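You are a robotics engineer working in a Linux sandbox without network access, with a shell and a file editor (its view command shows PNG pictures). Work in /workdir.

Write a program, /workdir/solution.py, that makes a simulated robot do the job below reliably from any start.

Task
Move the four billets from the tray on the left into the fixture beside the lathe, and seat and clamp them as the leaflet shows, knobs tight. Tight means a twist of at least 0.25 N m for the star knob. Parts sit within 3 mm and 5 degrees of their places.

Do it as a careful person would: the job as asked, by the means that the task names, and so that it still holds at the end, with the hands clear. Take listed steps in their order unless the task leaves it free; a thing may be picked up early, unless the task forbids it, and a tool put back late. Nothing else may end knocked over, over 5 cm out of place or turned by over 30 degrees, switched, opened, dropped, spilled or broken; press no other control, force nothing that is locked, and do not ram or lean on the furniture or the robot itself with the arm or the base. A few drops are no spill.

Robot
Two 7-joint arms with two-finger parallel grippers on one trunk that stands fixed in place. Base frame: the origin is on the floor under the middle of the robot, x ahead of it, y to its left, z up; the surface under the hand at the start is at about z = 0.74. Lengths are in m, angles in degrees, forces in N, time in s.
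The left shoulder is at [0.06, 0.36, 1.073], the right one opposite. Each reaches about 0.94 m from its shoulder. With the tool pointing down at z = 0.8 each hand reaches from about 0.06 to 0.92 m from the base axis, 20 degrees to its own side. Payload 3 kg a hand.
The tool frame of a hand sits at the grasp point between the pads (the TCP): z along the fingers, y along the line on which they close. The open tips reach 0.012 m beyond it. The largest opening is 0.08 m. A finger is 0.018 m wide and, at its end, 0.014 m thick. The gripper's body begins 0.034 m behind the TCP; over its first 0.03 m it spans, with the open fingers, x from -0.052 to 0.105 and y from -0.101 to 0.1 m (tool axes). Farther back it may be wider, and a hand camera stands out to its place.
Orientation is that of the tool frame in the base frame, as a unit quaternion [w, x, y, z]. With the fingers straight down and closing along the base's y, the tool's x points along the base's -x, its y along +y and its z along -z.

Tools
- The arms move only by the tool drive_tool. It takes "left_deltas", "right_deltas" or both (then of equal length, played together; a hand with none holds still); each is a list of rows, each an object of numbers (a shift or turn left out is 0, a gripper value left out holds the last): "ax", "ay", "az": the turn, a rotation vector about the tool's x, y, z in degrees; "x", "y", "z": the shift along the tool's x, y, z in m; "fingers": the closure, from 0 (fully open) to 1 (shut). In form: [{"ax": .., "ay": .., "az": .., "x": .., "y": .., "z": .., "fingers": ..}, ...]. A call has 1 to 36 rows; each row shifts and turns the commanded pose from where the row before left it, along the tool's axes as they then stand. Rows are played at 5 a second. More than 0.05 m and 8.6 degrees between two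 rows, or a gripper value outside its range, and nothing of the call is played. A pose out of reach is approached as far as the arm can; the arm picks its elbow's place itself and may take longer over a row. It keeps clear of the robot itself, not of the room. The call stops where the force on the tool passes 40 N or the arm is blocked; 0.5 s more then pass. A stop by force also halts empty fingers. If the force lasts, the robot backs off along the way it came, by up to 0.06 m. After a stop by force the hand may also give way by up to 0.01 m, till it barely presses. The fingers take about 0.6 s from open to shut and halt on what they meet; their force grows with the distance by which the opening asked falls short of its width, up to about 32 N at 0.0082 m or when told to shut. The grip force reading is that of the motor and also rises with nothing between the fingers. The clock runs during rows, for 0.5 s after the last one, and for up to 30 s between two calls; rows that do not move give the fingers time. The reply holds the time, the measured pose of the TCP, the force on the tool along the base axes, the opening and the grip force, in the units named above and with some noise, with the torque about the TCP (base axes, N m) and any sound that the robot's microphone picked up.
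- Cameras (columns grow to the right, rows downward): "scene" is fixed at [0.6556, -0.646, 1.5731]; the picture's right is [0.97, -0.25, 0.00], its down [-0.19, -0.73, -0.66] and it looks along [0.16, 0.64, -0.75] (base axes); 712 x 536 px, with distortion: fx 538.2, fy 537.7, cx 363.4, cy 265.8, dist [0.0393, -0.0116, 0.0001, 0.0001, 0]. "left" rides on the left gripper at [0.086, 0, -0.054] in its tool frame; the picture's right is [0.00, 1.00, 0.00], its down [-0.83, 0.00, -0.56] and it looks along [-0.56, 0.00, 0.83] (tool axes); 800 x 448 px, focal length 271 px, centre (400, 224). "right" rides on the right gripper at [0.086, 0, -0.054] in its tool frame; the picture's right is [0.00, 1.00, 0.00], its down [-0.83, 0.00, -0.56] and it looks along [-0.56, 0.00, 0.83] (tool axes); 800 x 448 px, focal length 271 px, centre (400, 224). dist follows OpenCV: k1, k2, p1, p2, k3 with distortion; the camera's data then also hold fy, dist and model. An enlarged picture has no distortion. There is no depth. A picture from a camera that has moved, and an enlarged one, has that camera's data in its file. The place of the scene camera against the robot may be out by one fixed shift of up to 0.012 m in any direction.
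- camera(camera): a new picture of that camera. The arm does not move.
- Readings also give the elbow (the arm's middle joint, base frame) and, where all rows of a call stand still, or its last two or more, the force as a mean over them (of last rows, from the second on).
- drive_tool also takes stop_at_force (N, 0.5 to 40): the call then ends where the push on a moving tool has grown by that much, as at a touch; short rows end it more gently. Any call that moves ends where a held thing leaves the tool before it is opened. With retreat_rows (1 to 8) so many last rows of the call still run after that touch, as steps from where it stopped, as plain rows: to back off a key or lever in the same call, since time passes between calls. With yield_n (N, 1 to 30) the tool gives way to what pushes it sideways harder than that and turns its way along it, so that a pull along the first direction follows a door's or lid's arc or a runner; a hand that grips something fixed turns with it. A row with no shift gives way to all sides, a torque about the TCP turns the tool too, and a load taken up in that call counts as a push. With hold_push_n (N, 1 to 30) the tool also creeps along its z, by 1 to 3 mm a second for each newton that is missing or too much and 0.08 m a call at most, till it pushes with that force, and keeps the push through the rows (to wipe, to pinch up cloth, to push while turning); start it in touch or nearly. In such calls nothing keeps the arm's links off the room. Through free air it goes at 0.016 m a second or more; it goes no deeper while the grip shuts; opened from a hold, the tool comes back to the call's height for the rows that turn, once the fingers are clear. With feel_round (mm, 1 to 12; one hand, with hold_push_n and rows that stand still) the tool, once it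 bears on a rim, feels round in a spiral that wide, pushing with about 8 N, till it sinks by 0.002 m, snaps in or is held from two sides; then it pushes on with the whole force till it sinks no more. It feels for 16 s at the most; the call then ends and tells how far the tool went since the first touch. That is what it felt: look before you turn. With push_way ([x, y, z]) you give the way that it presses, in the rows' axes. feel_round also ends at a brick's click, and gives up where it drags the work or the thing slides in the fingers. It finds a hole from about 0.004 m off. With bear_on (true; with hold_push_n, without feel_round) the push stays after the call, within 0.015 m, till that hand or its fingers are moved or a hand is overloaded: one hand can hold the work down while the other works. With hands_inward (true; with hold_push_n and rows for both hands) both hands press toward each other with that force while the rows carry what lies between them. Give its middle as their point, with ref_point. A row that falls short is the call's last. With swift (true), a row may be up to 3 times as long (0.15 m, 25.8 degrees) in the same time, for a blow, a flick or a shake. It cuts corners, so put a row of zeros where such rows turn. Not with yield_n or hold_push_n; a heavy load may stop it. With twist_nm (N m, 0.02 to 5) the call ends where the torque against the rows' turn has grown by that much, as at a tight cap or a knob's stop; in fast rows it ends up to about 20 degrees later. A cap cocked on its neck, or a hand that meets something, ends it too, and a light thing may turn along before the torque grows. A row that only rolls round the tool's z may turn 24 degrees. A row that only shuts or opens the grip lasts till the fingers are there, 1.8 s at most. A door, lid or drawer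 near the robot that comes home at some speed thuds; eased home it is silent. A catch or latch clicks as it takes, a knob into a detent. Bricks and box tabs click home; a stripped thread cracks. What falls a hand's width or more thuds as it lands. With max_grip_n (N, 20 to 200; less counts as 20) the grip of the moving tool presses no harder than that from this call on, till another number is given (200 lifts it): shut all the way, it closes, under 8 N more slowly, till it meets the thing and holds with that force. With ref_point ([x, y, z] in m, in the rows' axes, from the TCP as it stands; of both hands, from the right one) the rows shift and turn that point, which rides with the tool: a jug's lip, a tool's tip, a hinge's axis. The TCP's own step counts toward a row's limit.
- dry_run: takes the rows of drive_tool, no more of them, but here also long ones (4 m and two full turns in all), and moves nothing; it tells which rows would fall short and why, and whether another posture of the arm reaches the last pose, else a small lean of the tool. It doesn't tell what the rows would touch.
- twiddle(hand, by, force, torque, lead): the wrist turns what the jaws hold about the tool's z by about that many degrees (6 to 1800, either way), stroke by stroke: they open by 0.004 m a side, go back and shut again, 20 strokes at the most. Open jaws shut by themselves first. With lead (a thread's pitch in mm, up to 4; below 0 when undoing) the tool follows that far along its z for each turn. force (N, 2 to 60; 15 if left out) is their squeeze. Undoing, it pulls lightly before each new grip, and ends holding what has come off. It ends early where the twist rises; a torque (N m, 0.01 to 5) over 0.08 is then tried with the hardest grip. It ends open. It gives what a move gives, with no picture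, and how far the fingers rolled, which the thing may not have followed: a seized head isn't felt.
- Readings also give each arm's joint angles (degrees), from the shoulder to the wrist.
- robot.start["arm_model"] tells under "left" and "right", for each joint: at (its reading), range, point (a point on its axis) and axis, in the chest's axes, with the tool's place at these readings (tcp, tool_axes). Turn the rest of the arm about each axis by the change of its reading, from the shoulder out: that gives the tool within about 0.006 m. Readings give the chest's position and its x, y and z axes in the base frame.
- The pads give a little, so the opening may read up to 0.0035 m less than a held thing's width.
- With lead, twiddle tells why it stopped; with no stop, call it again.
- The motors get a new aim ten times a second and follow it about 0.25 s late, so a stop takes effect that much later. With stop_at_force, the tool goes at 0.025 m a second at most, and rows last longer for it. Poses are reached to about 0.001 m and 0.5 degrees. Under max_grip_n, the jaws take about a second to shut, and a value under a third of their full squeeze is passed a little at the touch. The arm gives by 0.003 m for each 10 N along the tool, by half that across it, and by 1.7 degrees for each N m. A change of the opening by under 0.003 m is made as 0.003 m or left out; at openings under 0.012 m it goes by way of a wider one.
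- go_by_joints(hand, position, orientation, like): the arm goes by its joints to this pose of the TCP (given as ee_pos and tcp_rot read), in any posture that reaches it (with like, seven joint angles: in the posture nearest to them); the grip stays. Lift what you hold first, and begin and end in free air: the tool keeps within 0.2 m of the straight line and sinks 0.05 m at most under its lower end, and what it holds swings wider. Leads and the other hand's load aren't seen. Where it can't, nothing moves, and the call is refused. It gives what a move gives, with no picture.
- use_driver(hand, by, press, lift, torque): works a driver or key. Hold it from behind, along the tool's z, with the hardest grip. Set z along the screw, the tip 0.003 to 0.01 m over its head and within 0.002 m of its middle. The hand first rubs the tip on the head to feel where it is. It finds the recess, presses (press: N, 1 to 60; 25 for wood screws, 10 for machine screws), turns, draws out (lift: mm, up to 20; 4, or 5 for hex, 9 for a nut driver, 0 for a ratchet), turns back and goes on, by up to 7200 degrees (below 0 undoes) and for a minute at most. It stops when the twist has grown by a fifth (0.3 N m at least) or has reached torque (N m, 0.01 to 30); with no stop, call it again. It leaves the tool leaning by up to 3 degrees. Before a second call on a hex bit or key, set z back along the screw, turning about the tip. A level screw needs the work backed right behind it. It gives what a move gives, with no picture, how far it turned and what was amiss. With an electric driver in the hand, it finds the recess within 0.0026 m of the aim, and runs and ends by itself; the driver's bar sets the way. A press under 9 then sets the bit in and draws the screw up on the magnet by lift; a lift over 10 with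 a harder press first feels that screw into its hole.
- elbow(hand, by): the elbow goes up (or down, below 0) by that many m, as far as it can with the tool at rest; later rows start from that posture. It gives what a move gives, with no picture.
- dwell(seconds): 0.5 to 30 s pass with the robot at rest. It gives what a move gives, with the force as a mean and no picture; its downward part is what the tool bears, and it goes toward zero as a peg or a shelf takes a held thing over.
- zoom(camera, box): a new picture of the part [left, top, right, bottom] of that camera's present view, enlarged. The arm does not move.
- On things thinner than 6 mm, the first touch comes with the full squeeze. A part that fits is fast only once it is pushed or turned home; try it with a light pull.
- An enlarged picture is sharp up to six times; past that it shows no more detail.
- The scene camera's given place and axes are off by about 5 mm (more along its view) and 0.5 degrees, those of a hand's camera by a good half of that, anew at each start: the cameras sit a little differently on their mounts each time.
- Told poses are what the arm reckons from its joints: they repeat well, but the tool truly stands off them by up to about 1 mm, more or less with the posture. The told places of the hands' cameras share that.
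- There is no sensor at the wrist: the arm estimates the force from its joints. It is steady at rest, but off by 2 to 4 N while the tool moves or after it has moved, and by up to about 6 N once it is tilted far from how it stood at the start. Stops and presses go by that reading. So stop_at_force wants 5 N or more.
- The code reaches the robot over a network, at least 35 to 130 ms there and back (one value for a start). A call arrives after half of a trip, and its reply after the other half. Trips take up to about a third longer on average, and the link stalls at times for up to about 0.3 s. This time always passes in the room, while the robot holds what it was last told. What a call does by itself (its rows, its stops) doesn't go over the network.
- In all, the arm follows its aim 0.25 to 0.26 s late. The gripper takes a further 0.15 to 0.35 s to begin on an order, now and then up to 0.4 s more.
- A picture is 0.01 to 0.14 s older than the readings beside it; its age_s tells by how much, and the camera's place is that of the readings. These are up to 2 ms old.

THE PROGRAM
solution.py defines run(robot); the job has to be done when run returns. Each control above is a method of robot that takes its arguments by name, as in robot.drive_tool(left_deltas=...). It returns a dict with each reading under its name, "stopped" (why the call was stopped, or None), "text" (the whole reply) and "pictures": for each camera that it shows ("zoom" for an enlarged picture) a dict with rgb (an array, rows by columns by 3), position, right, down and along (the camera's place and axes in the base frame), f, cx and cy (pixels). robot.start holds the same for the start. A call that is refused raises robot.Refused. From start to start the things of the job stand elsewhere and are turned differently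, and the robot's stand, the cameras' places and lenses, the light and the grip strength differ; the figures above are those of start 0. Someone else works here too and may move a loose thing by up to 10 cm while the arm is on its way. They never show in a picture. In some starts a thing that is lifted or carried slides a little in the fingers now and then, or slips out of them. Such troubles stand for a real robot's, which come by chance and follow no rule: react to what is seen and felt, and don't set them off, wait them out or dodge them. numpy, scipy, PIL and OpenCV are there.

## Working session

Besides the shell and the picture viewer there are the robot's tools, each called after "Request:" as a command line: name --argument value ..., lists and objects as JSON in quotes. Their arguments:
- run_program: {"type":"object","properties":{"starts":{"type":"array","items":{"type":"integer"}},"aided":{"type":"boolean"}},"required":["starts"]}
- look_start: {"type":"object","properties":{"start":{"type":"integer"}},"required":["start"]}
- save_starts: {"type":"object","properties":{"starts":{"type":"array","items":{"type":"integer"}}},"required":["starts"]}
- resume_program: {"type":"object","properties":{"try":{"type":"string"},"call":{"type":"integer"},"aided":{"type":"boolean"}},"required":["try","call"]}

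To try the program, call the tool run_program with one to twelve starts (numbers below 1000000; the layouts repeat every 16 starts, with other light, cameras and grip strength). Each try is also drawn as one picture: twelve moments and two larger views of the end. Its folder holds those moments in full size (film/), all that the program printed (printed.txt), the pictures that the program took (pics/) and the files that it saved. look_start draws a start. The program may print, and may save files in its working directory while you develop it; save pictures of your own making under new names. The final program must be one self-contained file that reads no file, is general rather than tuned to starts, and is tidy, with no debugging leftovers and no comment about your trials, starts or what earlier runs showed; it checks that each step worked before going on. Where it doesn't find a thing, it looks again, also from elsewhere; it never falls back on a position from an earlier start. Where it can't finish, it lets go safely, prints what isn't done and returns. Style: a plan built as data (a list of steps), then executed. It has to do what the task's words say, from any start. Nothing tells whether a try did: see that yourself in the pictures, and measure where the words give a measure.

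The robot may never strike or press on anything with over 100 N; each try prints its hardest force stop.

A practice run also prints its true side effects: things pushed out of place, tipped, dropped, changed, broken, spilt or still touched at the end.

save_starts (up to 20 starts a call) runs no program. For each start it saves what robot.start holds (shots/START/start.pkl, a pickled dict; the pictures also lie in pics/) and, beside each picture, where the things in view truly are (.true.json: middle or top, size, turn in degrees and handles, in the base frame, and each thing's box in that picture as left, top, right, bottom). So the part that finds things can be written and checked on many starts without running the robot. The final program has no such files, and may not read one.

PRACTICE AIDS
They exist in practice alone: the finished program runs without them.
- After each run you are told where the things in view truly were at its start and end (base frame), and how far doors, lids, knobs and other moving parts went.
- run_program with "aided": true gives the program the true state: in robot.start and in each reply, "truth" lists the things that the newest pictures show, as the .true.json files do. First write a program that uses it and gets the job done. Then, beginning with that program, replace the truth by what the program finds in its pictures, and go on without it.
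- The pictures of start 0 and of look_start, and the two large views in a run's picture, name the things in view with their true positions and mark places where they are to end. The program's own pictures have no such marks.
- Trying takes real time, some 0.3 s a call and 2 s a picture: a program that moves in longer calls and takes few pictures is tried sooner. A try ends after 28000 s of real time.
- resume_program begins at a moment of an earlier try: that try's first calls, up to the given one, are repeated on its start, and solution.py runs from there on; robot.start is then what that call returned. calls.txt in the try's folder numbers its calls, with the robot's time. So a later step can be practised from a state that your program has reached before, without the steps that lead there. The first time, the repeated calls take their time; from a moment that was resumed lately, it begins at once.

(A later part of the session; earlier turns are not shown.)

```bash
cd /workdir && ls && wc -l src/*.py && cat build.sh && cat src/a_core.py src/b_shapes.py src/c_plan.py
```

```text
build.sh
pics
runs
shots
solution.py
src
start0
tmp
   93 src/a_core.py
  156 src/b_shapes.py
  121 src/c_plan.py
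  170 src/d_vision.py
  190 src/e_arm.py
  234 src/f_bench.py
  107 src/g_moves.py
  300 src/h_job.py
 1371 total
#!/bin/bash
# build.sh [dev]  -> solution.py
cd /workdir
cat src/?_*.py > solution.py
if [ "$1" = dev ]; then cat tmp/devwrap.py >> solution.py; fi
python -c "import ast;ast.parse(open('solution.py').read())"; wc -l solution.py
import itertools
from dataclasses import dataclass

import cv2
import numpy as np
from scipy.ndimage import map_coordinates
from scipy.optimize import least_squares
from scipy.spatial.distance import cdist
from scipy.spatial.transform import Rotation


class Trouble(Exception):
    """An attempt did not work; the scene has to be looked at again."""


# ---------------------------------------------------------------- poses

UP = np.array([0.0, 0.0, 1.0])


def frame(position=(0, 0, 0), heading=0.0, tilt=0.0, roll=0.0):
    """A pose as a 4 x 4 matrix. A positive tilt swings the frame's underside ahead."""
    pose = np.eye(4)
    pose[:3, :3] = Rotation.from_euler("ZYX", [heading, -tilt, roll], degrees=True).as_matrix()
    pose[:3, 3] = position
    return pose


def angles(poses):
    """Heading, tilt and roll of a pose, or of each of many."""
    ahead = poses[..., :3, 0]
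    return np.degrees([np.arctan2(ahead[..., 1], ahead[..., 0]), np.arcsin(np.clip(ahead[..., 2], -1, 1)),
                       np.arctan2(poses[..., 2, 1], poses[..., 2, 2])])


def moved(pose, shift=(0, 0, 0), turn=(0, 0, 0)):
    """A pose after a shift and a turn (a rotation vector in degrees) about its own origin."""
    result = pose.copy()
    result[:3, :3] = Rotation.from_rotvec(turn, degrees=True).as_matrix() @ pose[:3, :3]
    result[:3, 3] += shift
    return result


def turn_of(pose):
    return Rotation.from_matrix(pose[:3, :3]).as_rotvec(degrees=True)


def raised(pose, by):
    return moved(pose, by * UP)


def apply(pose, points):
    return np.asarray(points) @ pose[:3, :3].T + pose[:3, 3]


def inverse(pose):
    return np.linalg.inv(pose)


def unit(vectors):
    return vectors / np.linalg.norm(vectors, axis=-1, keepdims=True)


def distance(a, b):
    return float(np.linalg.norm(a[:3, 3] - b[:3, 3]))


def lean(pose):
    """Degrees by which a pose is off upright."""
    return float(np.degrees(np.arccos(np.clip(pose[2, 2], -1, 1))))


def bearing(vectors):
    return np.degrees(np.arctan2(vectors[..., 1], vectors[..., 0]))


def wrapped(angle, period=360.0):
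    return (angle + period / 2) % period - period / 2


def steps(reach, step):
    """Values from minus to plus a reach."""
    return np.arange(-round(reach / step), round(reach / step) + 1) * step


def grid(xs, ys, zs=(0.0,)):
    return np.array(list(itertools.product(xs, ys, zs)))


def first(pair):
    return pair[0]


# ---------------------------------------------------------------- solids
# A convex solid is given by how far it reaches along each of these directions.

FACETS = unit(np.array([way for way in itertools.product((-1, 0, 1), repeat=3) if any(way)]))


def hull(points):
    return (points @ FACETS.T).max(-2)


def gaps(solids, pose, points):
    """Distance of each point from the nearest of the solids, which stand at a pose."""
    reach = np.float32(FACETS @ pose[:3, :3].T @ (points - pose[:3, 3]).T)
    return (reach - np.float32(solids)[..., None]).max(1).min(0)


def hidden(solids, pose, eye, points):
    """Which points the solids, standing at a pose, hide from an eye."""
    reach = apply(inverse(pose), np.vstack([eye, points])) @ FACETS.T
    way = reach[0] - reach[1:] + 1e-12
    cut = (solids[:, None] - reach[1:]) / way
    return (np.where(way < 0, cut, 0).max(2) < np.where(way > 0, cut, 1).min(2)).any(0)


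# ---------------------------------------------------------------- shapes

def ring(radius, count=36):
    turn = np.arange(count) * 2 * np.pi / count
    return np.c_[np.cos(turn), np.sin(turn), np.zeros(count)] * np.reshape(radius, (-1, 1))


def polygon(corners, spacing):
    """An outline through corners (x, y) that are listed anticlockwise."""
    corners = np.c_[corners, np.zeros(len(corners))]
    return np.vstack([np.linspace(a, b, int(np.linalg.norm(b - a) / spacing) + 1, endpoint=False)
                      for a, b in zip(corners, np.roll(corners, -1, 0))])


def slab(length, width, corner, spacing):
    """The outline of a rectangle with its corners cut off."""
    x, y = length / 2, width / 2
    half = np.array([(x - corner, -y), (x, corner - y), (x, y - corner), (x - corner, y)])
    return polygon(np.vstack([half, -half]), spacing)


class Tier:
    """An outline (or a mere axis), swept along a profile of (outset, height) corners in mm from the top down."""

    def __init__(self, profile, outline=None, at=(0, 0, 0), solid=True):
        self.axis = np.array(at) if outline is None else None
        outline = (ring(1e-6) if outline is None else outline) + at
        ahead = np.roll(outline, -1, 0)
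        along, middle = unit(ahead - outline), (ahead + outline) / 2
        outward = np.cross(along, UP)
        profile = np.array(profile) / 1000
        rims = [middle + outset * outward + height * UP for outset, height in profile]
        faces = [unit(out * UP - rise * outward) for out, rise in np.diff(profile, axis=0)]
        self.creases = np.vstack([np.stack([rim, along, above, below], 1)
                                  for rim, above, below in zip(rims[1:], faces, faces[1:])])
        widest = profile[profile[:, 0] == profile[:, 0].max()]
        self.barrel = (widest[0, 0], widest[0, 1], widest[-1, 1]) if solid and self.axis is not None and len(widest) > 1 else None
        self.solid = hull(np.vstack(rims)) if solid else None
        self.skin = np.vstack([np.stack([a + (b - a) * (k + 0.5) / count, face], 1)[::2]
                               for a, b, face in zip(rims, rims[1:], faces)
                               for count in [int(np.linalg.norm(b[0] - a[0]) / 0.008) + 1] for k in range(count)])

    def edges(self, eye):
        """Points and directions of the creases and outlines that are turned toward an eye."""
        points, along, above, below = self.creases.transpose(1, 0, 2)
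        facing = np.maximum(((eye - points) * above).sum(1), ((eye - points) * below).sum(1)) > 0
        points, along = points[facing], along[facing]
        if self.barrel:
            radius, top, bottom = self.barrel
            toward = (eye - self.axis) * [1, 1, 0]
            near = radius / np.linalg.norm(toward)
            if near < 1:
                heights = np.arange(top - 0.001, bottom, -0.002)
                sides = [self.axis + radius * (near * unit(toward) + side * np.cross(UP, unit(toward)))
                         for side in np.sqrt(1 - near ** 2) * np.array([1, -1])]
                lines = np.array([side + height * UP for side in sides for height in heights])
                points, along = np.vstack([points, lines]), np.vstack([along, np.tile(UP, (len(lines), 1))])
        return points, along


class Shape:
    """A rigid thing made of tiers; its origin is the middle of its top face. A bore is (radius, top, bottom) in mm."""

    def __init__(self, *tiers, bore=None):
        self.tiers, self.bore = tiers, bore
        self.solids = np.array([tier.solid for tier in tiers if tier.solid is not None])
        self.skin, self.normals = np.vstack([tier.skin for tier in tiers if tier.solid is not None]).transpose(1, 0, 2)
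        self.middle = (self.skin.min(0) + self.skin.max(0)) / 2

    def far_rim(self, eye):
        """Points and directions of what an eye sees of the bore's other end."""
        radius, *ends = np.divide(self.bore, 1000)
        near, far = sorted(ends, key=lambda height: abs(height - eye[2]))
        rim = ring(radius) + far * UP
        mouth = rim + (eye - rim) * (near - far) / (eye[2] - far)
        rim = rim[np.linalg.norm(mouth[:, :2], axis=1) < radius - 0.0005]
        return np.stack([rim, np.cross(UP, rim) / radius])

    def edges(self, pose, eye):
        """Points and directions, in the shape's own frame, of the edges that an eye can see."""
        eye = apply(inverse(pose), eye)
        found = [self.far_rim(eye)] if self.bore else []
        for tier in self.tiers:
            points, along = tier.edges(eye)
            cores = [other.solid - (0.003 if other is tier else 0.0003) for other in self.tiers if other.solid is not None]
            seen = ~hidden(np.array(cores), np.eye(4), eye, points)
            found.append(np.stack([points[seen], along[seen]]))
        return np.concatenate(found, 1)


def hole(radius, at=(0, 0, 0)):
    return Tier([(radius, -1), (radius, 0), (radius + 1, 0)], at=at, solid=False)


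def bush(bore):
    return Shape(Tier([(bore, -5), (bore, -1.5), (bore + 1.5, 0), (25, 0), (26, -1), (26, -10), (22, -10)]),
                 Tier([(22, -10), (22, -27), (21, -28), (bore, -28), (bore, -23)]), bore=(bore, -1.5, -28))


def billet(radius, length):
    end = [(7, -5), (7, -1), (8, 0), (radius - 1, 0), (radius, -1)]
    return Shape(Tier(end + [(outset, -length - height) for outset, height in reversed(end)]))


FEET = grid((-0.048, 0.048), [0])


def strap():
    return Shape(Tier([(-11, 0), (0, 0), (0, -14), (-11, -14)], slab(0.128, 0.024, 0.004, 0.004)),
                 Tier([(7, -14), (4.5, -14), (4.5, 0), (7, 0)], solid=False),
                 *[Tier([(0, -14), (7, -14), (4.5, -21)], at=at) for at in FEET])


def knob():
    star = ring(0.0185 + 0.0015 * np.sin(np.arange(48) * np.pi / 4), 48)
    return Shape(Tier([(-12, 0), (0, 0), (0, -15), (-6, -15)], star), hole(4.4),
                 Tier([(11, -15), (11, -27), (4.4, -27), (4.4, -22)]))


POCKETS = {"far left": (0.048, 0.05), "near left": (-0.048, 0.05),
           "far right": (0.048, -0.05), "near right": (-0.048, -0.05)}
STUDS = {"left": (0.0, 0.05, 0.083), "right": (0.0, -0.05, 0.0705)}
PLATE = (0.180, 0.210, 0.030)
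ARROW = np.array([(-0.086, -0.012), (-0.066, 0.0), (-0.086, 0.012)])
FIXTURE = Shape(
    Tier([(-80, 0), (0, 0), (0, -30)], slab(*PLATE[:2], 0.008, 0.005)),
    Tier([(-1, 0), (0, 0), (1, 0)], polygon(ARROW, 0.002), solid=False),
    *[Tier([(22.3, -5), (22.3, -1), (23.3, 0), (25, 0)], at=(*at, 0), solid=False) for at in POCKETS.values()],
    *[hole(6.5, at) for at in grid((-0.022, 0.022), (-0.092, 0.092))],
    *[Tier([(0, 0), (4, 0), (4, -1000 * at[2])], at=at) for at in STUDS.values()])


# ---------------------------------------------------------------- the parts and the plan

class Grip:
    """A width between the jaws, and the hand's poses on a part at every tilt about the line on which they close."""

    def __init__(self, width, depth, along=0.0, roll=0, out=0.0, back=0.0):
        self.width, self.depth = width, depth
        middle = frame((along, 0, -depth), roll=roll) @ frame(out * UP)
        self.holds = np.array([middle @ frame(tilt=tilt) @ frame(back * UP) for tilt in range(-180, 180, 2)])


@dataclass(eq=False)
class Part:
    name: str
    shape: Shape
    colour: tuple  # ranges of hue, saturation and value
    grips: tuple  # the usual one first
    turns: np.ndarray  # those that leave it the same to the jaws
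    period: int  # degrees of turn after which it looks the same; 0 if it is round
    travel: float  # from first meeting its place to being seated
    drop: float  # it is let go this far above its seat
    stands: tuple  # how far above the bench it may be, as laid out first
    falls: tuple  # postures in which it may lie after a fall
    stopovers: tuple  # how it may be put on the bench last before it is seated, and how before that


def turns(spacing):
    return np.array([frame(heading=heading) for heading in range(0, 360, spacing)])


def laid(held, rest):
    """At each heading, the posture in which a part is let go and that in which it comes to rest."""
    return [(turn @ held, turn @ rest) for turn in turns(45)]


BLACK = ((-180, 180), (0.0, 0.45), (0.0, 0.34))
BRONZE = ((18, 41), (0.45, 1.0), (0.15, 3.0))
BRASS = ((35, 75), (0.43, 1.0), (0.15, 3.0))
RED = ((-20, 16), (0.4, 1.0), (0.25, 3.0))
PALE = ((-180, 180), (0.0, 0.22), (0.32, 3.0))
WOOD = np.array([0.50, 0.445, 0.335])
BACK = 0.005  # a grip with the fingertips keeps a slanting hand off the bench
UPRIGHT, ASLANT, LYING, INVERTED = (frame(tilt=tilt) for tilt in (0, 78, 90, 180))
STANDING = [(UPRIGHT, UPRIGHT)]


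def bush_part(name, bore, colour):
    grips = (Grip(0.052, -0.002), Grip(0.052, 0.005, back=BACK), Grip(0.044, 0.023, back=BACK))
    return Part(name, bush(bore), colour, grips, turns(15), period=0, travel=0.018, drop=0.004, stands=(0.0,),
                falls=(ASLANT, LYING, INVERTED), stopovers=(STANDING, laid(LYING, ASLANT)))


def billet_part(name, radius, length, colour):
    width, middle = radius / 500, length / 2000
    grips = (Grip(width, 0.008), Grip(width, 0.013, back=BACK), Grip(width, middle, back=BACK),
             Grip(2 * middle, middle, roll=90))
    end_for_end = np.vstack([turns(15), frame((0, 0, -2 * middle), tilt=180) @ turns(15)])
    return Part(name, billet(radius, length), colour, grips, end_for_end, period=0, travel=0.029, drop=0.001,
                stands=(0.002,), falls=(LYING, ASLANT), stopovers=(STANDING, laid(LYING, LYING)))


def strap_part():
    """On its round feet a strap rolls over, so it is stood on end to be taken anew."""
    sides = [(0.024, 0, 0.012), (0.014, 90, 0.011), (0.027, 42, 0.007), (0.027, -42, 0.007)]
    grips = [Grip(width, 0.007, along, roll + over, out) for width, roll, out in sides
             for over in (0, 180) for along in (0.02, 0.04)]
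    falls = [frame(roll=roll) for roll in (42, 90, 180)]
    return Part("strap clamp", strap(), BLACK, (Grip(0.024, 0.005), *grips), turns(180), period=180, travel=0.027,
                drop=0.001, stands=(0.009, 0.0, 0.015), falls=(LYING, *falls),
                stopovers=(laid(LYING, LYING), [way for fall in falls for way in laid(fall, fall)]))


def knob_part():
    grips = (Grip(0.038, 0.006), Grip(0.038, 0.0075, back=BACK), Grip(0.022, 0.025, back=BACK))
    falls = [frame(tilt=tilt) @ frame(heading=spin) for tilt in (54, 90) for spin in (0, 30)]
    return Part("star knob", knob(), RED, grips, turns(30), period=60, travel=0.0055, drop=0.0, stands=(0.0,),
                falls=(*falls, INVERTED), stopovers=(STANDING, laid(LYING, LYING)))


BLACK_BUSH = bush_part("black seat bush", 18.3, BLACK)
BRONZE_BUSH = bush_part("bronze seat bush", 15.3, BRONZE)
LONG_BILLET = billet_part("long aluminium billet", 18, 75, PALE)
SHORT_BILLET = billet_part("short brass billet", 15, 62, BRASS)
STRAP, KNOB = strap_part(), knob_part()
PARTS = (KNOB, BRONZE_BUSH, BLACK_BUSH, SHORT_BILLET, LONG_BILLET, STRAP)


@dataclass
class Step:
    action: str
    part: Part
    place: str
    height: float  # of the part's top face above the fixture's plate, once the step is done

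    def __str__(self):
        return f"{self.action} the {self.place} {self.part.name}"

    def seat(self, fixture):
        return fixture @ frame((*{**POCKETS, **STUDS}[self.place][:2], self.height))


PLAN = [
    Step("seat", BLACK_BUSH, "far left", 0.010),
    Step("seat", BLACK_BUSH, "near left", 0.010),
    Step("seat", BRONZE_BUSH, "far right", 0.010),
    Step("seat", BRONZE_BUSH, "near right", 0.010),
    Step("seat", LONG_BILLET, "far left", 0.056),
    Step("seat", LONG_BILLET, "near left", 0.056),
    Step("seat", SHORT_BILLET, "far right", 0.043),
    Step("seat", SHORT_BILLET, "near right", 0.043),
    Step("seat", STRAP, "left", 0.0705),
    Step("seat", STRAP, "right", 0.0575),
    Step("seat", KNOB, "left", 0.1045),
    Step("tighten", KNOB, "left", 0.0975),
    Step("seat", KNOB, "right", 0.092),
    Step("tighten", KNOB, "right", 0.0845),
]
STROKES, STROKE, STROKE_LEAD, STROKE_TILT = 30, 120, 0.0005, 12  # by which a knob is run down its stud
SURE_TWIST, AMPLE_TWIST = 0.42, 0.6  # N m; they exceed the 0.25 that counts as tight by more than a reading errs
```

```bash
cd /workdir && cat src/d_vision.py src/e_arm.py
```

```text
# ---------------------------------------------------------------- seeing

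FAINT = 0.25  # the least slope of the root of brightness, per pixel, that counts as an edge
LIKELY = 0.56  # the least likeness at which a thing counts as seen
CLEARLY = 0.07  # the gain in likeness for which a less expected pose is believed
CHANCE = 0.35  # the likeness that wrong poses get by chance
PATCH = 0.0015
NO_SHIFT = np.zeros((1, 3))
FIXTURE_SPREAD, MOUNT_SPREAD = [0.01, 0.01, 0.01, 0, 0, 3], [0.004, 0.004, 0.004, 1, 1, 1]


class Picture:
    """A hand camera's picture. Screens are (solids, pose) pairs that may hide what is looked for."""

    def __init__(self, shot, mount, balance, screen):
        self.told = frame(shot["position"])
        axes = np.transpose([shot["right"], shot["down"], shot["along"]])
        self.told[:3, :3] = Rotation.from_matrix(axes).as_matrix()
        self.mount, self.balance, self.screen = mount, balance, screen
        self.focal, self.centre = float(shot["f"]), np.float32([shot["cx"], shot["cy"]]) - 0.5
        self.rgb = cv2.GaussianBlur(np.float32(shot["rgb"]), (0, 0), 0.8)
        across, down = (cv2.Scharr(np.sqrt(self.rgb + 4), -1, k, 1 - k, scale=1 / 32) for k in (1, 0))
        moments = np.stack([across ** 2 - down ** 2, 2 * across * down, across ** 2 + down ** 2], 2).sum(3)
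        moments = cv2.GaussianBlur(moments, (0, 0), 1.0)
        self.grain = moments[..., :2] / (moments[..., 2:] + FAINT ** 2)

    @property
    def eye(self):
        return (self.told @ self.mount)[:3, 3]

    def project(self, points, shifts=None):
        """The pixels of points; with shifts, a row of them for each shift."""
        camera = self.told @ self.mount
        local = (points - camera[:3, 3]) @ camera[:3, :3]
        if shifts is not None:
            local = np.float32(local) + np.float32(shifts @ camera[:3, :3])[:, None]
        return self.centre + self.focal * local[..., :2] / np.maximum(local[..., 2:], 1e-3)

    def shows(self, points, screens):
        pixels = self.project(points)
        seen = ((pixels > 2) & (pixels < np.array(self.rgb.shape[1::-1]) - 3)).all(1)
        for solids, pose in [self.screen, *screens]:
            seen[seen] = ~hidden(solids + 0.0015, pose, self.eye, points[seen])
        return seen

    @staticmethod
    def sample(image, pixels):
        shaped = np.float32(pixels).reshape(-1, pixels.shape[-2], 2)
        return cv2.remap(image, shaped, None, cv2.INTER_LINEAR).reshape(*pixels.shape[:-1], -1)

    def colours(self, points):
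        return self.sample(self.rgb, self.project(points)) * self.balance

    def has(self, colour, points):
        """At which points the picture has a colour."""
        hsv = cv2.cvtColor(np.float32(self.colours(points)).reshape(1, -1, 3), cv2.COLOR_RGB2HSV).reshape(points.shape)
        hsv[..., 0] = wrapped(hsv[..., 0])
        low, high = np.transpose(colour)
        return ((hsv >= low) & (hsv <= high)).all(-1)

    def edges(self, shape, pose, screens):
        """The shape's edge points that should show, one to a patch of pixels, and their normals in the picture."""
        points, along = shape.edges(pose, self.eye)
        seen = self.shows(apply(pose, points), screens)
        points, along = points[seen & (seen.mean() > 0.3)], along[seen & (seen.mean() > 0.3)]
        pixels = self.project(apply(pose, points))
        run = self.project(apply(pose, points + 1e-4 * along)) - pixels
        patch = self.focal * PATCH / np.linalg.norm(pose[:3, 3] - self.eye)
        _, apart = np.unique(pixels // patch @ [1, 10000], return_index=True)
        return points[apart], unit(run[apart, ::-1] * [1, -1])

    def agreement(self, shape, pose, screens, shifts=NO_SHIFT, most=1000):
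        """For each shift of the pose, from 0 to 1, how well the picture's edges run along the shape's at each point."""
        points, normals = self.edges(shape, pose, screens)
        if not len(points):
            return None
        some = slice(None, None, len(points) // most + 1)
        grain = self.sample(self.grain, self.project(apply(pose, points[some]), shifts))
        across, down = np.float32(normals[some].T)
        return np.maximum(grain[..., 0] * (across ** 2 - down ** 2) + grain[..., 1] * (2 * across * down), 0)

    def match(self, shape, pose, screens, window):
        """Pairs the shape's edge points with the picture's edges within a window (m) of them."""
        points, normals = self.edges(shape, pose, screens)
        if not len(points):
            return points, normals, normals
        scale = self.focal / np.linalg.norm(pose[:3, 3] - self.eye)
        span = max(window * scale, 1.5)
        offsets = steps(span + 1, 0.5)
        pixels = self.project(apply(pose, points))
        tones = self.sample(self.rgb, pixels[:, None] + offsets[:, None] * normals[:, None])
        tones /= 2 * np.sqrt(tones.mean(1, keepdims=True) + 4)
        slope = np.linalg.norm(tones[:, 2:] - tones[:, :-2], axis=2)
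        before, peak, after, offsets = slope[:, :-2], slope[:, 1:-1], slope[:, 2:], offsets[2:-2]
        merit = peak / (peak + 3 * FAINT) * np.exp(-(offsets / span) ** 2)
        merit *= (peak > before) & (peak >= after) & (peak > FAINT)
        rows = np.flatnonzero(merit.max(1) > 0)
        best = (rows, merit[rows].argmax(1))
        offset = offsets[best[1]] + (before[best] - after[best]) / (before[best] + after[best] - 2 * peak[best]) / 4
        return points[rows], pixels[rows] + offset[:, None] * normals[rows], normals[rows] / scale


def likeness(pictures, shape, pose, screens):
    """How like the shape the pictures that show its pose are, from 0 to 1; None if none does."""
    scores = [each.mean() for picture in pictures if (each := picture.agreement(shape, pose, screens)) is not None]
    return float(np.mean(scores)) if scores else None


def fit(pictures, shape, pose, screens, spread, windows=(0.002, 0.0012, 0.0008, 0.0005), axes=np.eye(3)):
    """The pose at which a shape fits the pictures best. The spread tells how far its shift (m) along the axes and its
    turn (degrees) about them may be off; with six more values the mount of the pictures' camera is corrected too."""
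    mount = pictures[0].mount

    def suppose(values):
        change = values * spread
        for picture in pictures if len(spread) > 6 else ():
            picture.mount = mount @ moved(np.eye(4), change[6:9], change[9:])
        return moved(pose, axes @ change[:3], axes @ change[3:6])

    def misses(values):
        guess = suppose(values)
        return np.concatenate([values] + [((picture.project(apply(guess, points)) - pixels) * normals).sum(1) / 0.0005
                                          for picture, (points, pixels, normals) in zip(pictures, matches)])

    values = np.zeros(len(spread))
    for window in windows:
        matches = [picture.match(shape, suppose(values), screens, window) for picture in pictures]
        values = least_squares(misses, values, bounds=(-1, 1), loss="cauchy", f_scale=window / 0.0015, max_nfev=6).x
    return suppose(values)


def locate(pictures, shape, poses, shifts, screens, spread, axes=np.eye(3)):
    """Tries every shift of every pose and fits the most promising; gives the likeness and the pose
    of the one that explains the most edges."""
    def best_shift(pose, shifts):
        seen = [each for picture in pictures if (each := picture.agreement(shape, pose, screens, shifts)) is not None]
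        evidence = (np.hstack(seen) - CHANCE).sum(1) if seen else [-np.inf]
        return max(evidence), moved(pose, shifts[np.argmax(evidence)])

    guesses = sorted((best_shift(pose, shifts @ axes.T) for pose in poses), key=first, reverse=True)[:3]
    fits = [best_shift(fit(pictures, shape, pose, screens, spread, axes=axes), NO_SHIFT) for _, pose in guesses]
    _, pose = max(fits, key=first, default=(0, np.eye(4)))
    return likeness(pictures, shape, pose, screens) or 0.0, pose


def find_fixture(picture, height):
    """Tries the fixture's shape round each small red patch that may be its arrow; None if it fits nowhere."""
    xs, ys = picture.eye[0] + steps(0.5, 0.003), picture.eye[1] + steps(0.5, 0.003)
    cells = grid(xs, ys, [height]).reshape(len(xs), len(ys), 3)
    red = np.uint8(picture.has(RED, cells))
    _, _, sizes, middles = cv2.connectedComponentsWithStats(red)
    arrow = frame((*ARROW.mean(0), 0))
    poses = [frame(cells[round(row), round(column)], heading) @ inverse(arrow)
             for size, (column, row) in zip(sizes[1:, 4], middles[1:]) if 8 < size < 60 for heading in range(0, 360, 3)]
    score, pose = locate([picture], FIXTURE, poses, grid(*[steps(0.004, 0.002)] * 2), [], FIXTURE_SPREAD)
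    return pose if score > LIKELY else None


def reconcile(pictures, rough):
    """The fixture's pose on which one camera's pictures agree, once its mount is corrected in them."""
    shifts = grid(*[steps(0.018, 0.002)] * 2, steps(0.012, 0.004))
    apart = [(picture, *locate([picture], FIXTURE, [rough], shifts, [], FIXTURE_SPREAD)) for picture in pictures]
    rows = [np.c_[np.eye(3), -picture.told[:3, :3], pose[:3, 3] - rough[:3, 3]] for picture, score, pose in apart if score > LIKELY]
    system = np.vstack(rows + [0.1 * np.eye(6, 7)])
    errors = np.linalg.lstsq(system[:, :6], system[:, 6], rcond=None)[0]
    pictures[0].mount = frame(errors[3:])
    return fit(pictures, FIXTURE, moved(rough, errors[:3]), [], FIXTURE_SPREAD + MOUNT_SPREAD,
               (0.004, 0.003, 0.002, 0.001, 0.001))


# ---------------------------------------------------------------- arms
# Hand poses use the tool frame turned over: z runs up the wrist and the camera looks toward x.

FLIP = np.diag([-1.0, 1.0, -1.0, 1.0])
OPENING = 0.08
CAMERA, SIGHT = np.array([-0.086, 0, 0.054]), np.array([0.56, 0, -0.83])
SPIRAL = [0.0005 * np.sqrt(k) * np.array([np.cos(2.4 * k), np.sin(2.4 * k), 0]) for k in range(24)]
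WRIST_BACK, WRIST_ASIDE, WRIST_RADIUS, ARM_LENGTH = 0.207, 0.088, 0.06, 0.7193


class Hand:
    """The room that a hand takes up at an opening."""

    BODY = [  # x, y and z ranges
        ((-0.0185, 0.0185), (-0.103, 0.103), (0.035, 0.115)),
        ((-0.032, 0.032), (-0.032, 0.032), (0.094, 0.115)),  # flange
        ((-0.060, 0.060), (-0.085, 0.085), (0.112, 0.200)),  # last link
        ((0.018, 0.053), (-0.017, 0.017), (0.046, 0.084)),  # box opposite the camera
        ((-0.060, -0.030), (-0.007, 0.007), (0.079, 0.102)),  # camera stalk
        ((-0.090, -0.060), (-0.007, 0.007), (0.068, 0.092)),
        ((-0.112, -0.075), (-0.014, 0.014), (0.049, 0.085)),  # camera
    ]
    FINGER = [  # y counts outward from the pad's face
        ((-0.0095, 0.0095), (0.000, 0.015), (-0.0108, 0.009)),
        ((-0.0105, 0.0105), (0.004, 0.022), (0.009, 0.018)),
        ((-0.0110, 0.0110), (0.008, 0.027), (0.018, 0.036)),
    ]

    def __init__(self, opening):
        fingers = [(xs, side * (opening / 2 + np.array(ys)), zs) for xs, ys, zs in self.FINGER for side in (1, -1)]
        corners = np.array([grid(*box) for box in fingers + self.BODY])
        self.solids, self.skin = hull(corners), np.vstack(corners)
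        self.in_view = self.solids[:len(fingers) + 1]


class Arm:
    """Moves one arm through absolute hand poses and takes its camera's pictures."""

    def __init__(self, robot, name):
        self.robot, self.name, self.reading = robot, name, robot.start
        self.side = 1 if name == "left" else -1
        model = robot.start["arm_model"][name]
        self.shoulder = np.add(robot.start["chest position"], model["point"][1])
        self.middle = self.side * np.mean(model["range"][6])
        self.rest = frame(self.shoulder + (0.42, 0.08 * self.side, -0.03))
        self.start_afresh()
        self.mount, self.balance = np.eye(4), np.full(3, 1 / 255)
        self.fixture = None  # as this arm reckons it
        self.load = None  # the move whose thing is in the jaws

    def read(self, what):
        return self.reading[f"{self.name}_{what}"]

    def measured(self):
        pose = frame(self.read("ee_pos"))
        pose[:3, :3] = Rotation.from_quat(np.roll(self.read("tcp_rot"), -1)).as_matrix()
        return pose @ FLIP

    def start_afresh(self):
        """The motors aim at the pose that is wanted, corrected by a trim."""
        self.pose, self.trim, self.aim = self.measured(), np.eye(4), self.measured() @ FLIP

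    def picture(self, shot):
        return Picture(shot, self.mount, self.balance, (Hand(self.read("grip_width")).in_view, self.measured()))

    def look(self):
        return self.picture(self.robot.camera(camera=self.name)["pictures"][self.name])

    def wrist(self, poses):
        """Where the wrist is when the arm reaches for a pose as directly as it can."""
        up = poses[..., :3, 2]
        behind = poses[..., :3, 3] + WRIST_BACK * up
        aside = behind - self.shoulder
        return behind - WRIST_ASIDE * unit(aside - (aside * up).sum(-1, keepdims=True) * up)

    def slack(self, poses):
        """The reach that is left at a pose."""
        return ARM_LENGTH - np.linalg.norm(self.wrist(poses) - self.shoulder, axis=-1)

    def twist(self, poses):
        """Degrees between the last joint at a pose and the middle of its range."""
        return wrapped(bearing(poses[..., :3, 0]) - bearing(poses[..., :3, 3] - self.shoulder) - self.middle)

    def comfort(self, poses):
        """From 0 to 1: how easily the arm takes up a pose."""
        _, tilt, roll = angles(poses)
        outward = unit((poses[..., :3, 3] - self.shoulder) * [1, 1, 0])
        twist = abs(self.twist(poses)) + np.degrees(abs(np.cross(poses[..., :3, 2], outward)[..., 2]))
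        ease = np.minimum(np.sqrt(np.maximum(self.slack(poses), 0) / 0.025), (158 - twist) / 40).clip(0, 1)
        return ease * (abs(roll) < 16) * (-62 < tilt) * (tilt < 46) * (1 - abs(tilt) / 150 - twist / 1500)

    def drawn_in(self, pose, by):
        return moved(pose, by * unit((self.shoulder - pose[:3, 3]) * [1, 1, 0]))

    def viewpoint(self, target, away, swing, tilt):
        """A pose from which the camera looks at a target, as far as the arm reaches."""
        pose = frame((0, 0, 0), bearing(target - self.shoulder) + swing * self.side, tilt)
        pose[:3, 3] = target - apply(pose, CAMERA + away * SIGHT)
        while self.slack(pose) < 0.03:
            pose = self.drawn_in(pose, 0.01)
        return pose

    def line(self, start, goal, shift, turn=8.0):
        """Poses from start to goal, so far apart at most, turning the way that the wrist allows."""
        before, after = angles(start), angles(goal)
        swing = self.twist(goal) - self.twist(start)
        after[0] = before[0] + swing + wrapped(after[0] - before[0] - swing)
        way = goal[:3, 3] - start[:3, 3]
        count = int(np.ceil(max(np.linalg.norm(way) / shift, np.linalg.norm(after - before) / turn, 1e-6)))
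        return [frame(start[:3, 3] + way * share, *(before + (after - before) * share))
                for share in np.arange(1, count + 1) / count]

    def drive(self, rows, **options):
        self.reading = self.robot.drive_tool(**{f"{self.name}_deltas": rows}, **options)
        return self.reading["stopped"]

    def row_to(self, pose):
        """The robot rounds its rows; what one row loses by that, the next makes up."""
        step = inverse(self.aim) @ pose @ self.trim @ FLIP
        shift, turn = step[:3, 3].round(4), turn_of(step).round(2)
        self.pose, self.aim = pose, self.aim @ moved(np.eye(4), shift, turn)
        return dict(zip(("x", "y", "z", "ax", "ay", "az"), map(float, [*shift, *turn])))

    def follow(self, poses, **options):
        """Plays the poses; tells why the arm stopped short, if it did."""
        for begin in range(0, len(poses), 36):
            if stopped := self.drive([self.row_to(pose) for pose in poses[begin:begin + 36]], **options):
                self.start_afresh()
                return stopped
        return None

    def travel(self, *legs):
        """Goes through free air to one pose after another, each at its speed, easing off at each."""
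        for legs in (legs, legs[-1:]):
            poses, before = [], self.pose
            for corner, speed in legs:
                if not np.allclose(before, corner, atol=1e-5):
                    leg = self.line(before, corner, speed / 5)
                    poses += leg[:-1] + self.line(([before] + leg)[-2], corner, speed / 10, 4.0) + [corner]
                    before = corner
            if stopped := self.follow(poses):
                raise Trouble(f"the {self.name} arm {stopped}")
            if distance(self.pose, self.measured()) < 0.004:
                return
            self.start_afresh()
        raise Trouble(f"the {self.name} arm fell short")

    def settle(self, goal):
        """Takes up a nearby pose as exactly as the arm can."""
        for _ in range(3):
            self.travel((goal, 0.04))
            miss = inverse(self.pose) @ self.measured()
            if np.linalg.norm(miss[:3, 3]) < 0.0004 and np.linalg.norm(turn_of(miss)) < 0.35:
                return
            correction = moved(np.eye(4), 0.7 * miss[:3, 3], 0.7 * turn_of(miss))
            self.pose, self.trim = self.pose @ correction, inverse(correction) @ self.trim

    def feel(self, goal, force):
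        """Goes slowly toward a pose until it meets this force; gives the way that is left."""
        self.follow(self.line(self.pose, goal, 0.004), stop_at_force=force)
        return distance(self.measured(), goal)

    def ease_down(self, goal):
        """Lowers the hand in short steps and feels round where the held part catches; tells whether it got there."""
        aside = np.zeros(3)
        for pose in self.line(self.pose, goal, 0.0025):
            for probe in SPIRAL:
                if self.follow([moved(pose, aside + probe)]):
                    return False
                if self.measured()[2, 3] < max(pose[2, 3] + 0.0015, goal[2, 3] + 0.0025):
                    aside += probe
                    break
            else:
                return False
        return True

    def set_fingers(self, opening):
        self.drive([{"fingers": float(np.clip(1 - opening / OPENING, 0, 1))}] * 2)
        return self.read("grip_width")

    def pull_up(self, goal, idle):
        """Turns the hand toward a pose bit by bit until the twist on it is ample; gives the greatest that it felt."""
        twist = 0.0
        for pose in self.line(self.pose, goal, 0.01, 3.0):
            if twist > AMPLE_TWIST or self.follow([pose]):
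                break
            twist = max(twist, self.read("moment")[2] - idle)
        return twist
```

```bash
cd /workdir && cat src/f_bench.py
```

```text
# ---------------------------------------------------------------- the bench

CELL, TILE, SIGHT_RANGE = 0.006, 0.06, 0.55
AMPLE = 0.016  # more room than this is not measured
LOW_CLUTTER = 0.02  # the height of tray rims and the like
BOARD_SLOPE, BOARD_HEIGHT = 2.8, 0.27  # of the standing leaflet


@dataclass(eq=False)
class Thing:
    part: Part
    pose: np.ndarray
    seated: bool = False

    @property
    def skin(self):
        return apply(self.pose, self.part.shape.skin)


def spins(part):
    """Turns about its own axis that the jaws don't tell apart, though a picture does."""
    return turns(15)[:4] if part is KNOB else [UPRIGHT]


def right_way_up(pictures, pose, screens):
    """A strap's pose or the overturned one, whichever has its feet where the pictures are brighter than the bar."""
    def shine(pose, picture):
        feet, bar = (apply(pose, np.vstack([at + ring(0.002, 6) for at in FEET * share]) - depth * UP)
                     for share, depth in ((1, 0.017), (0.5, 0.014)))
        facing = max(unit(pose[:3, 3] - picture.eye) @ pose[:3, 2] - 0.2, 0)
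        gain = np.log(picture.colours(feet).mean(1) + 0.02) - np.log(picture.colours(bar).mean(1) + 0.02)
        return facing * ((gain - 0.3) * picture.shows(feet, screens) * picture.shows(bar, screens)).sum()

    return max((pose, pose @ frame((0, 0, -0.014), roll=180)), key=lambda pose: sum(shine(pose, each) for each in pictures))


def unspun(part, pose, like):
    """A measured pose, turned about the part's own axis to be like another, where the jaws don't mind that turn."""
    return pose if part is STRAP else pose @ frame(heading=-bearing((inverse(like) @ pose)[:3, 0]))


def looseness(part, level):
    """How far the fit of a part may stray from where it is thought to be."""
    tip = 0 if level else 8
    return [0.005, 0.005, 0.004, tip, tip, 8 if part.period or tip else 0]


def tipped(part, pose):
    """A part's pose, tipped every way about its middle."""
    middle = frame(part.shape.middle)
    return [pose @ middle @ frame(tilt=tilt, roll=roll) @ spin @ inverse(middle)
            for tilt, roll, _ in grid(*[steps(24, 8)] * 2) if np.hypot(tilt, roll) < 26 for spin in spins(part)]


def measure(pictures, part, pose, screens):
    """The likeness and the pose of a part near a pose; that it is tipped or raised has to show clearly."""
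    plain = locate(pictures, part.shape, pose @ spins(part), grid(*[steps(0.008, 0.001)] * 2), screens,
                   looseness(part, level=lean(pose) < 0.5))
    free = locate(pictures, part.shape, tipped(part, pose), grid(*[steps(0.008, 0.002)] * 2, np.arange(-3, 13, 3) / 1000),
                  screens, looseness(part, level=False))
    return free if free[0] > plain[0] + CLEARLY else plain


class Bench:
    """What is known of the bench: the fixture, the parts, and where the top is bare."""

    def __init__(self, fixture):
        self.fixture, self.things, self.bumps = fixture, [], []
        self.level = fixture[2, 3] - PLATE[2]
        xs, ys = fixture[0, 3] + steps(0.3, CELL), fixture[1, 3] + steps(0.6, CELL)
        self.cells = grid(xs, ys, [self.level]).reshape(len(xs), len(ys), 3)
        self.seen, self.bare, self.pale = np.zeros((3, len(xs), len(ys)), bool)
        self.top = np.ones(self.seen.shape)  # where a part can lie
        self.clutter = self.boards = np.zeros((0, 3))

    def others(self, thing):
        return [other for other in self.things if other is not thing]

    def screens(self, but=None):
        return [(FIXTURE.solids, self.fixture)] + [(thing.part.shape.solids, thing.pose) for thing in self.others(but)]

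    def obstacles(self, but=None):
        return np.vstack([apply(self.fixture, FIXTURE.skin), self.boards, *self.bumps] + [thing.skin for thing in self.others(but)])

    def missing(self, part):
        needed = sum(step.action == "seat" and step.part is part for step in PLAN)
        return needed - sum(thing.part is part for thing in self.things)

    def resting(self, part, spot, posture=UPRIGHT):
        """The pose of a part that lies on the bench, or on the fixture, with its middle over a spot."""
        skin = apply(posture, part.shape.skin)
        on_plate = (np.abs(apply(inverse(self.fixture), spot)[:2]) < np.array(PLATE[:2]) / 2).all()
        return moved(posture, (*(spot - apply(posture, part.shape.middle))[:2], self.level + on_plate * PLATE[2] - skin[:, 2].min()))

    def coloured(self, pictures, part, pose):
        """Whether the upward faces of a part at a pose have its colour in any of the pictures."""
        faces = apply(pose, part.shape.skin[part.shape.normals @ pose[2, :3] > 0.6])
        seen = [(picture, faces[picture.shows(faces, self.screens())]) for picture in pictures]
        return any(len(points) > 5 and picture.has(part.colour, points).mean() > 0.55 for picture, points in seen)

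    def places(self, picture, part, posture, stand):
        """Poses of a part in a posture, each with the shifts at which the picture has something of its colour."""
        shifts, probes = grid(*[steps(TILE / 2, 0.002)] * 2), ring(part.grips[0].width / 2 - 0.003, 8)
        spots = apply(self.fixture, grid(steps(0.24, TILE), steps(0.54, TILE)))
        period = part.period if abs(posture[2, 2]) > 0.99 else 360
        for spot in spots[np.linalg.norm(spots - picture.eye, axis=1) < SIGHT_RANGE]:
            crown = (*spot[:2], stand + apply(self.resting(part, spot, posture), part.shape.skin)[:, 2].max())
            likely = shifts[picture.has(part.colour, crown + shifts[:, None] + probes).mean(1) > 0.3]
            on_top = map_coordinates(self.top, (spot + likely - self.cells[0, 0]).T[:2] / CELL, order=0) > 0
            likely = likely[on_top & picture.shows(crown + likely, self.screens()[1:])]
            for heading in range(0, period or 1, 6) if len(likely) else ():
                yield raised(self.resting(part, spot, frame(heading=heading) @ posture), stand), likely

    def seats(self, part):
        """Poses of a part that has fallen into one of its seats or stuck there, each with a few shifts."""
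        shifts = grid(*[steps(0.004, 0.002)] * 2, np.arange(0, part.travel + 0.002, 0.002))
        for step, (tilt, roll), spin in itertools.product(PLAN, grid(*[steps(6, 6)] * 2)[:, :2], spins(part)):
            if step.part is part:
                yield step.seat(self.fixture) @ frame(tilt=tilt, roll=roll) @ spin, shifts

    def search(self, pictures, part, places, level):
        """Yields, while a part of this kind is missing, the likeliest ones that the pictures show at the places given."""
        guesses, tried = [], []
        for picture in pictures if self.missing(part) else ():
            for pose, shifts in places(picture):
                each = picture.agreement(part.shape, pose, [], shifts, most=70)
                scores = np.zeros(1) if each is None else each.mean(1)
                guesses += [(scores[best], moved(pose, shifts[best])) for best in np.argsort(-scores)[:9]
                            if scores[best] > max(0.85 * scores.max(), 0.7 * LIKELY)]
        for _, pose in sorted(guesses, key=first, reverse=True):
            if (len(tried) < 12 + 4 * self.missing(part) and not any(np.allclose(pose, other, atol=0.006) for other in tried)
                    and self.vacant(part, pose, 0.01) and self.coloured(pictures, part, pose)):
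                tried.append(pose)
        fits = [locate(pictures, part.shape, [pose], NO_SHIFT, self.screens(), looseness(part, level)) if level
                else measure(pictures, part, pose, self.screens()) for pose in tried]
        for score, pose in sorted(fits, key=first, reverse=True):
            if self.missing(part) and score > LIKELY and self.vacant(part, pose, 0.004) and self.coloured(pictures, part, pose):
                yield Thing(part, pose)

    def vacant(self, part, pose, give):
        """Whether a part could be at a pose without reaching further than this into the bench or another thing."""
        skin, middle = apply(pose, part.shape.skin), apply(pose, [part.shape.middle])
        sockets = apply(self.fixture, [(*at[:2], 0) for at in (*POCKETS.values(), *STUDS.values())])
        if abs(pose[2, 2]) > 0.85 and cdist(middle[:, :2], sockets[:, :2]).min() < 0.012:
            return all(thing.part is not part or distance(thing.pose, pose) > 0.02 for thing in self.things)
        return (skin[:, 2].min() > self.level - give
                and all(gaps(solids, at, np.vstack([skin, middle])).min() > -give for solids, at in self.screens()))

    def take_stock(self, pictures):
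        """Adds the parts that stand as they were laid out."""
        for part in PARTS:
            for thing in self.search(pictures, part, lambda picture: self.places(picture, part, UPRIGHT, part.stands[0]), True):
                self.things.append(thing)

    def forget(self, pictures, near):
        """Drops the loose parts near these spots, and those that the pictures don't bear out."""
        for thing in [thing for thing in self.things if not thing.seated]:
            score = likeness(pictures, thing.part.shape, thing.pose, self.screens(thing))
            if score is not None and (score < 0.8 * LIKELY or any(np.hypot(*(thing.pose[:3, 3] - spot)[:2]) < 0.03 for spot in near)):
                self.things.remove(thing)

    def strays(self, pictures):
        """Yields missing parts that the pictures show in any posture."""
        for part in PARTS:
            ways = [(UPRIGHT, stand) for stand in part.stands] + [(posture, 0.002) for posture in part.falls]
            yield from self.search(pictures, part, lambda picture: itertools.chain(
                self.seats(part), *[self.places(picture, part, *way) for way in ways]), False)

    def chart(self, pictures):
        """Marks where the pictures show bare wood, low clutter and standing boards."""
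        cells = self.cells.reshape(-1, 3)
        seen, bare, pale = np.zeros((3, len(cells)), bool)
        for picture in pictures:
            shown, tone = picture.shows(cells, self.screens()), picture.colours(cells) / WOOD + 1e-3
            seen |= shown
            bare |= shown & (tone.max(1) < 1.22 * tone.min(1)) & (tone.min(1) > 0.4) & (tone.max(1) < 1.6)
            pale |= shown & picture.has(PALE, cells)
        for known, news in ((self.seen, seen), (self.bare, bare), (self.pale, pale)):
            known.flat[seen] = news[seen]
        taken = cv2.morphologyEx(np.uint8(self.seen & ~self.bare), cv2.MORPH_OPEN, np.ones((2, 2)), anchor=(0, 0))
        rims = (cv2.dilate(taken, None) > 0) & (cv2.dilate(np.uint8(self.bare), None, iterations=2) > 0)
        self.clutter = self.cells[self.seen & ~self.bare & rims] + LOW_CLUTTER * UP
        board = cv2.morphologyEx(np.uint8(self.pale), cv2.MORPH_OPEN, np.ones((3, 3)))
        board = cv2.morphologyEx(board, cv2.MORPH_CLOSE, np.ones((11, 11)))
        inset = CELL * cv2.distanceTransform(board, cv2.DIST_L2, 5)
        self.boards = (self.cells + np.minimum(BOARD_SLOPE * inset, BOARD_HEIGHT)[..., None] * UP)[inset > 0.015]
        top = cv2.fillConvexPoly(0 * board, cv2.convexHull(cv2.findNonZero(np.uint8(self.bare))), 1)
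        self.top = cv2.erode(top, None, iterations=2, borderValue=0) * (inset < 0.015)

    def free_spots(self, arms, but):
        """A few bare spots with room round them that both arms reach."""
        cells = self.cells.reshape(-1, 3)
        room = CELL * cv2.distanceTransform(np.uint8(self.bare), cv2.DIST_L2, 5).ravel()
        for solids, pose in self.screens(but):
            room = np.minimum(room, gaps(solids, raised(pose, -0.01), cells))
        farthest = np.max([np.linalg.norm((cells - arm.shoulder)[:, :2], axis=1) for arm in arms], 0)
        merit = np.where(room > 0.04, 1 + np.minimum(room, 0.065) - 0.5 * np.maximum(farthest - 0.72, 0), 0)
        spots = []
        while len(spots) < 4 and merit.max() > 0:
            spots.append(cells[merit.argmax()])
            merit[np.linalg.norm(cells - spots[-1], axis=1) < 0.08] = 0
        return spots

    def gap(self, shape, pose, points):
        """The room between a shape at a pose and the nearest of these points or the bench."""
        skin = apply(pose, shape.skin)
        low, high = skin.min(0), skin.max(0)
        for axis in (2, 1, 0):
            points = points.compress((points[:, axis] > low[axis] - AMPLE) & (points[:, axis] < high[axis] + AMPLE), 0)
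        return gaps(shape.solids, pose, points).min(initial=low[2] - self.level)

    def arm_gap(self, arm, hand, pose, points):
        wrist = arm.wrist(pose)
        nearest = cdist([wrist], points).min(initial=wrist[2] - self.level)
        return min(self.gap(hand, pose, points), nearest - WRIST_RADIUS)

    def route(self, arm, goal):
        """Corners of a way up, across and down to a goal that stays in reach and clear of everything."""
        load = arm.load
        hand, points = Hand(arm.read("grip_width")), np.vstack([self.obstacles(load and load.thing), self.clutter])
        low, high = sorted((arm.pose[2, 3], goal[2, 3]))
        for height in [*np.arange(high, high + 0.25, 0.015), *np.arange(high - 0.015, low - 0.015, -0.015)]:
            start, end = (raised(pose, max(height - pose[2, 3], 0)) for pose in (arm.pose, goal))
            slack = max(min(arm.slack(start), arm.slack(end), 0.01) - 0.001, min(arm.slack(arm.pose) - 0.005, 0))
            for by in (0, 0.07, 0.14, 0.21):
                corners = [start, arm.drawn_in(start, by), arm.drawn_in(end, by), end]
                path = [start] + [pose for a, b in zip(corners, corners[1:]) for pose in arm.line(a, b, 0.015)]
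                if (arm.slack(np.array(path)).min() > slack
                        and all(self.arm_gap(arm, hand, pose, points) > 0.015 for pose in path)
                        and all(self.gap(load.thing.part.shape, pose @ load.held, points) > 0.015 for pose in path if load)):
                    return corners + [goal]
        raise Trouble(f"the {arm.name} arm has no free way")
```

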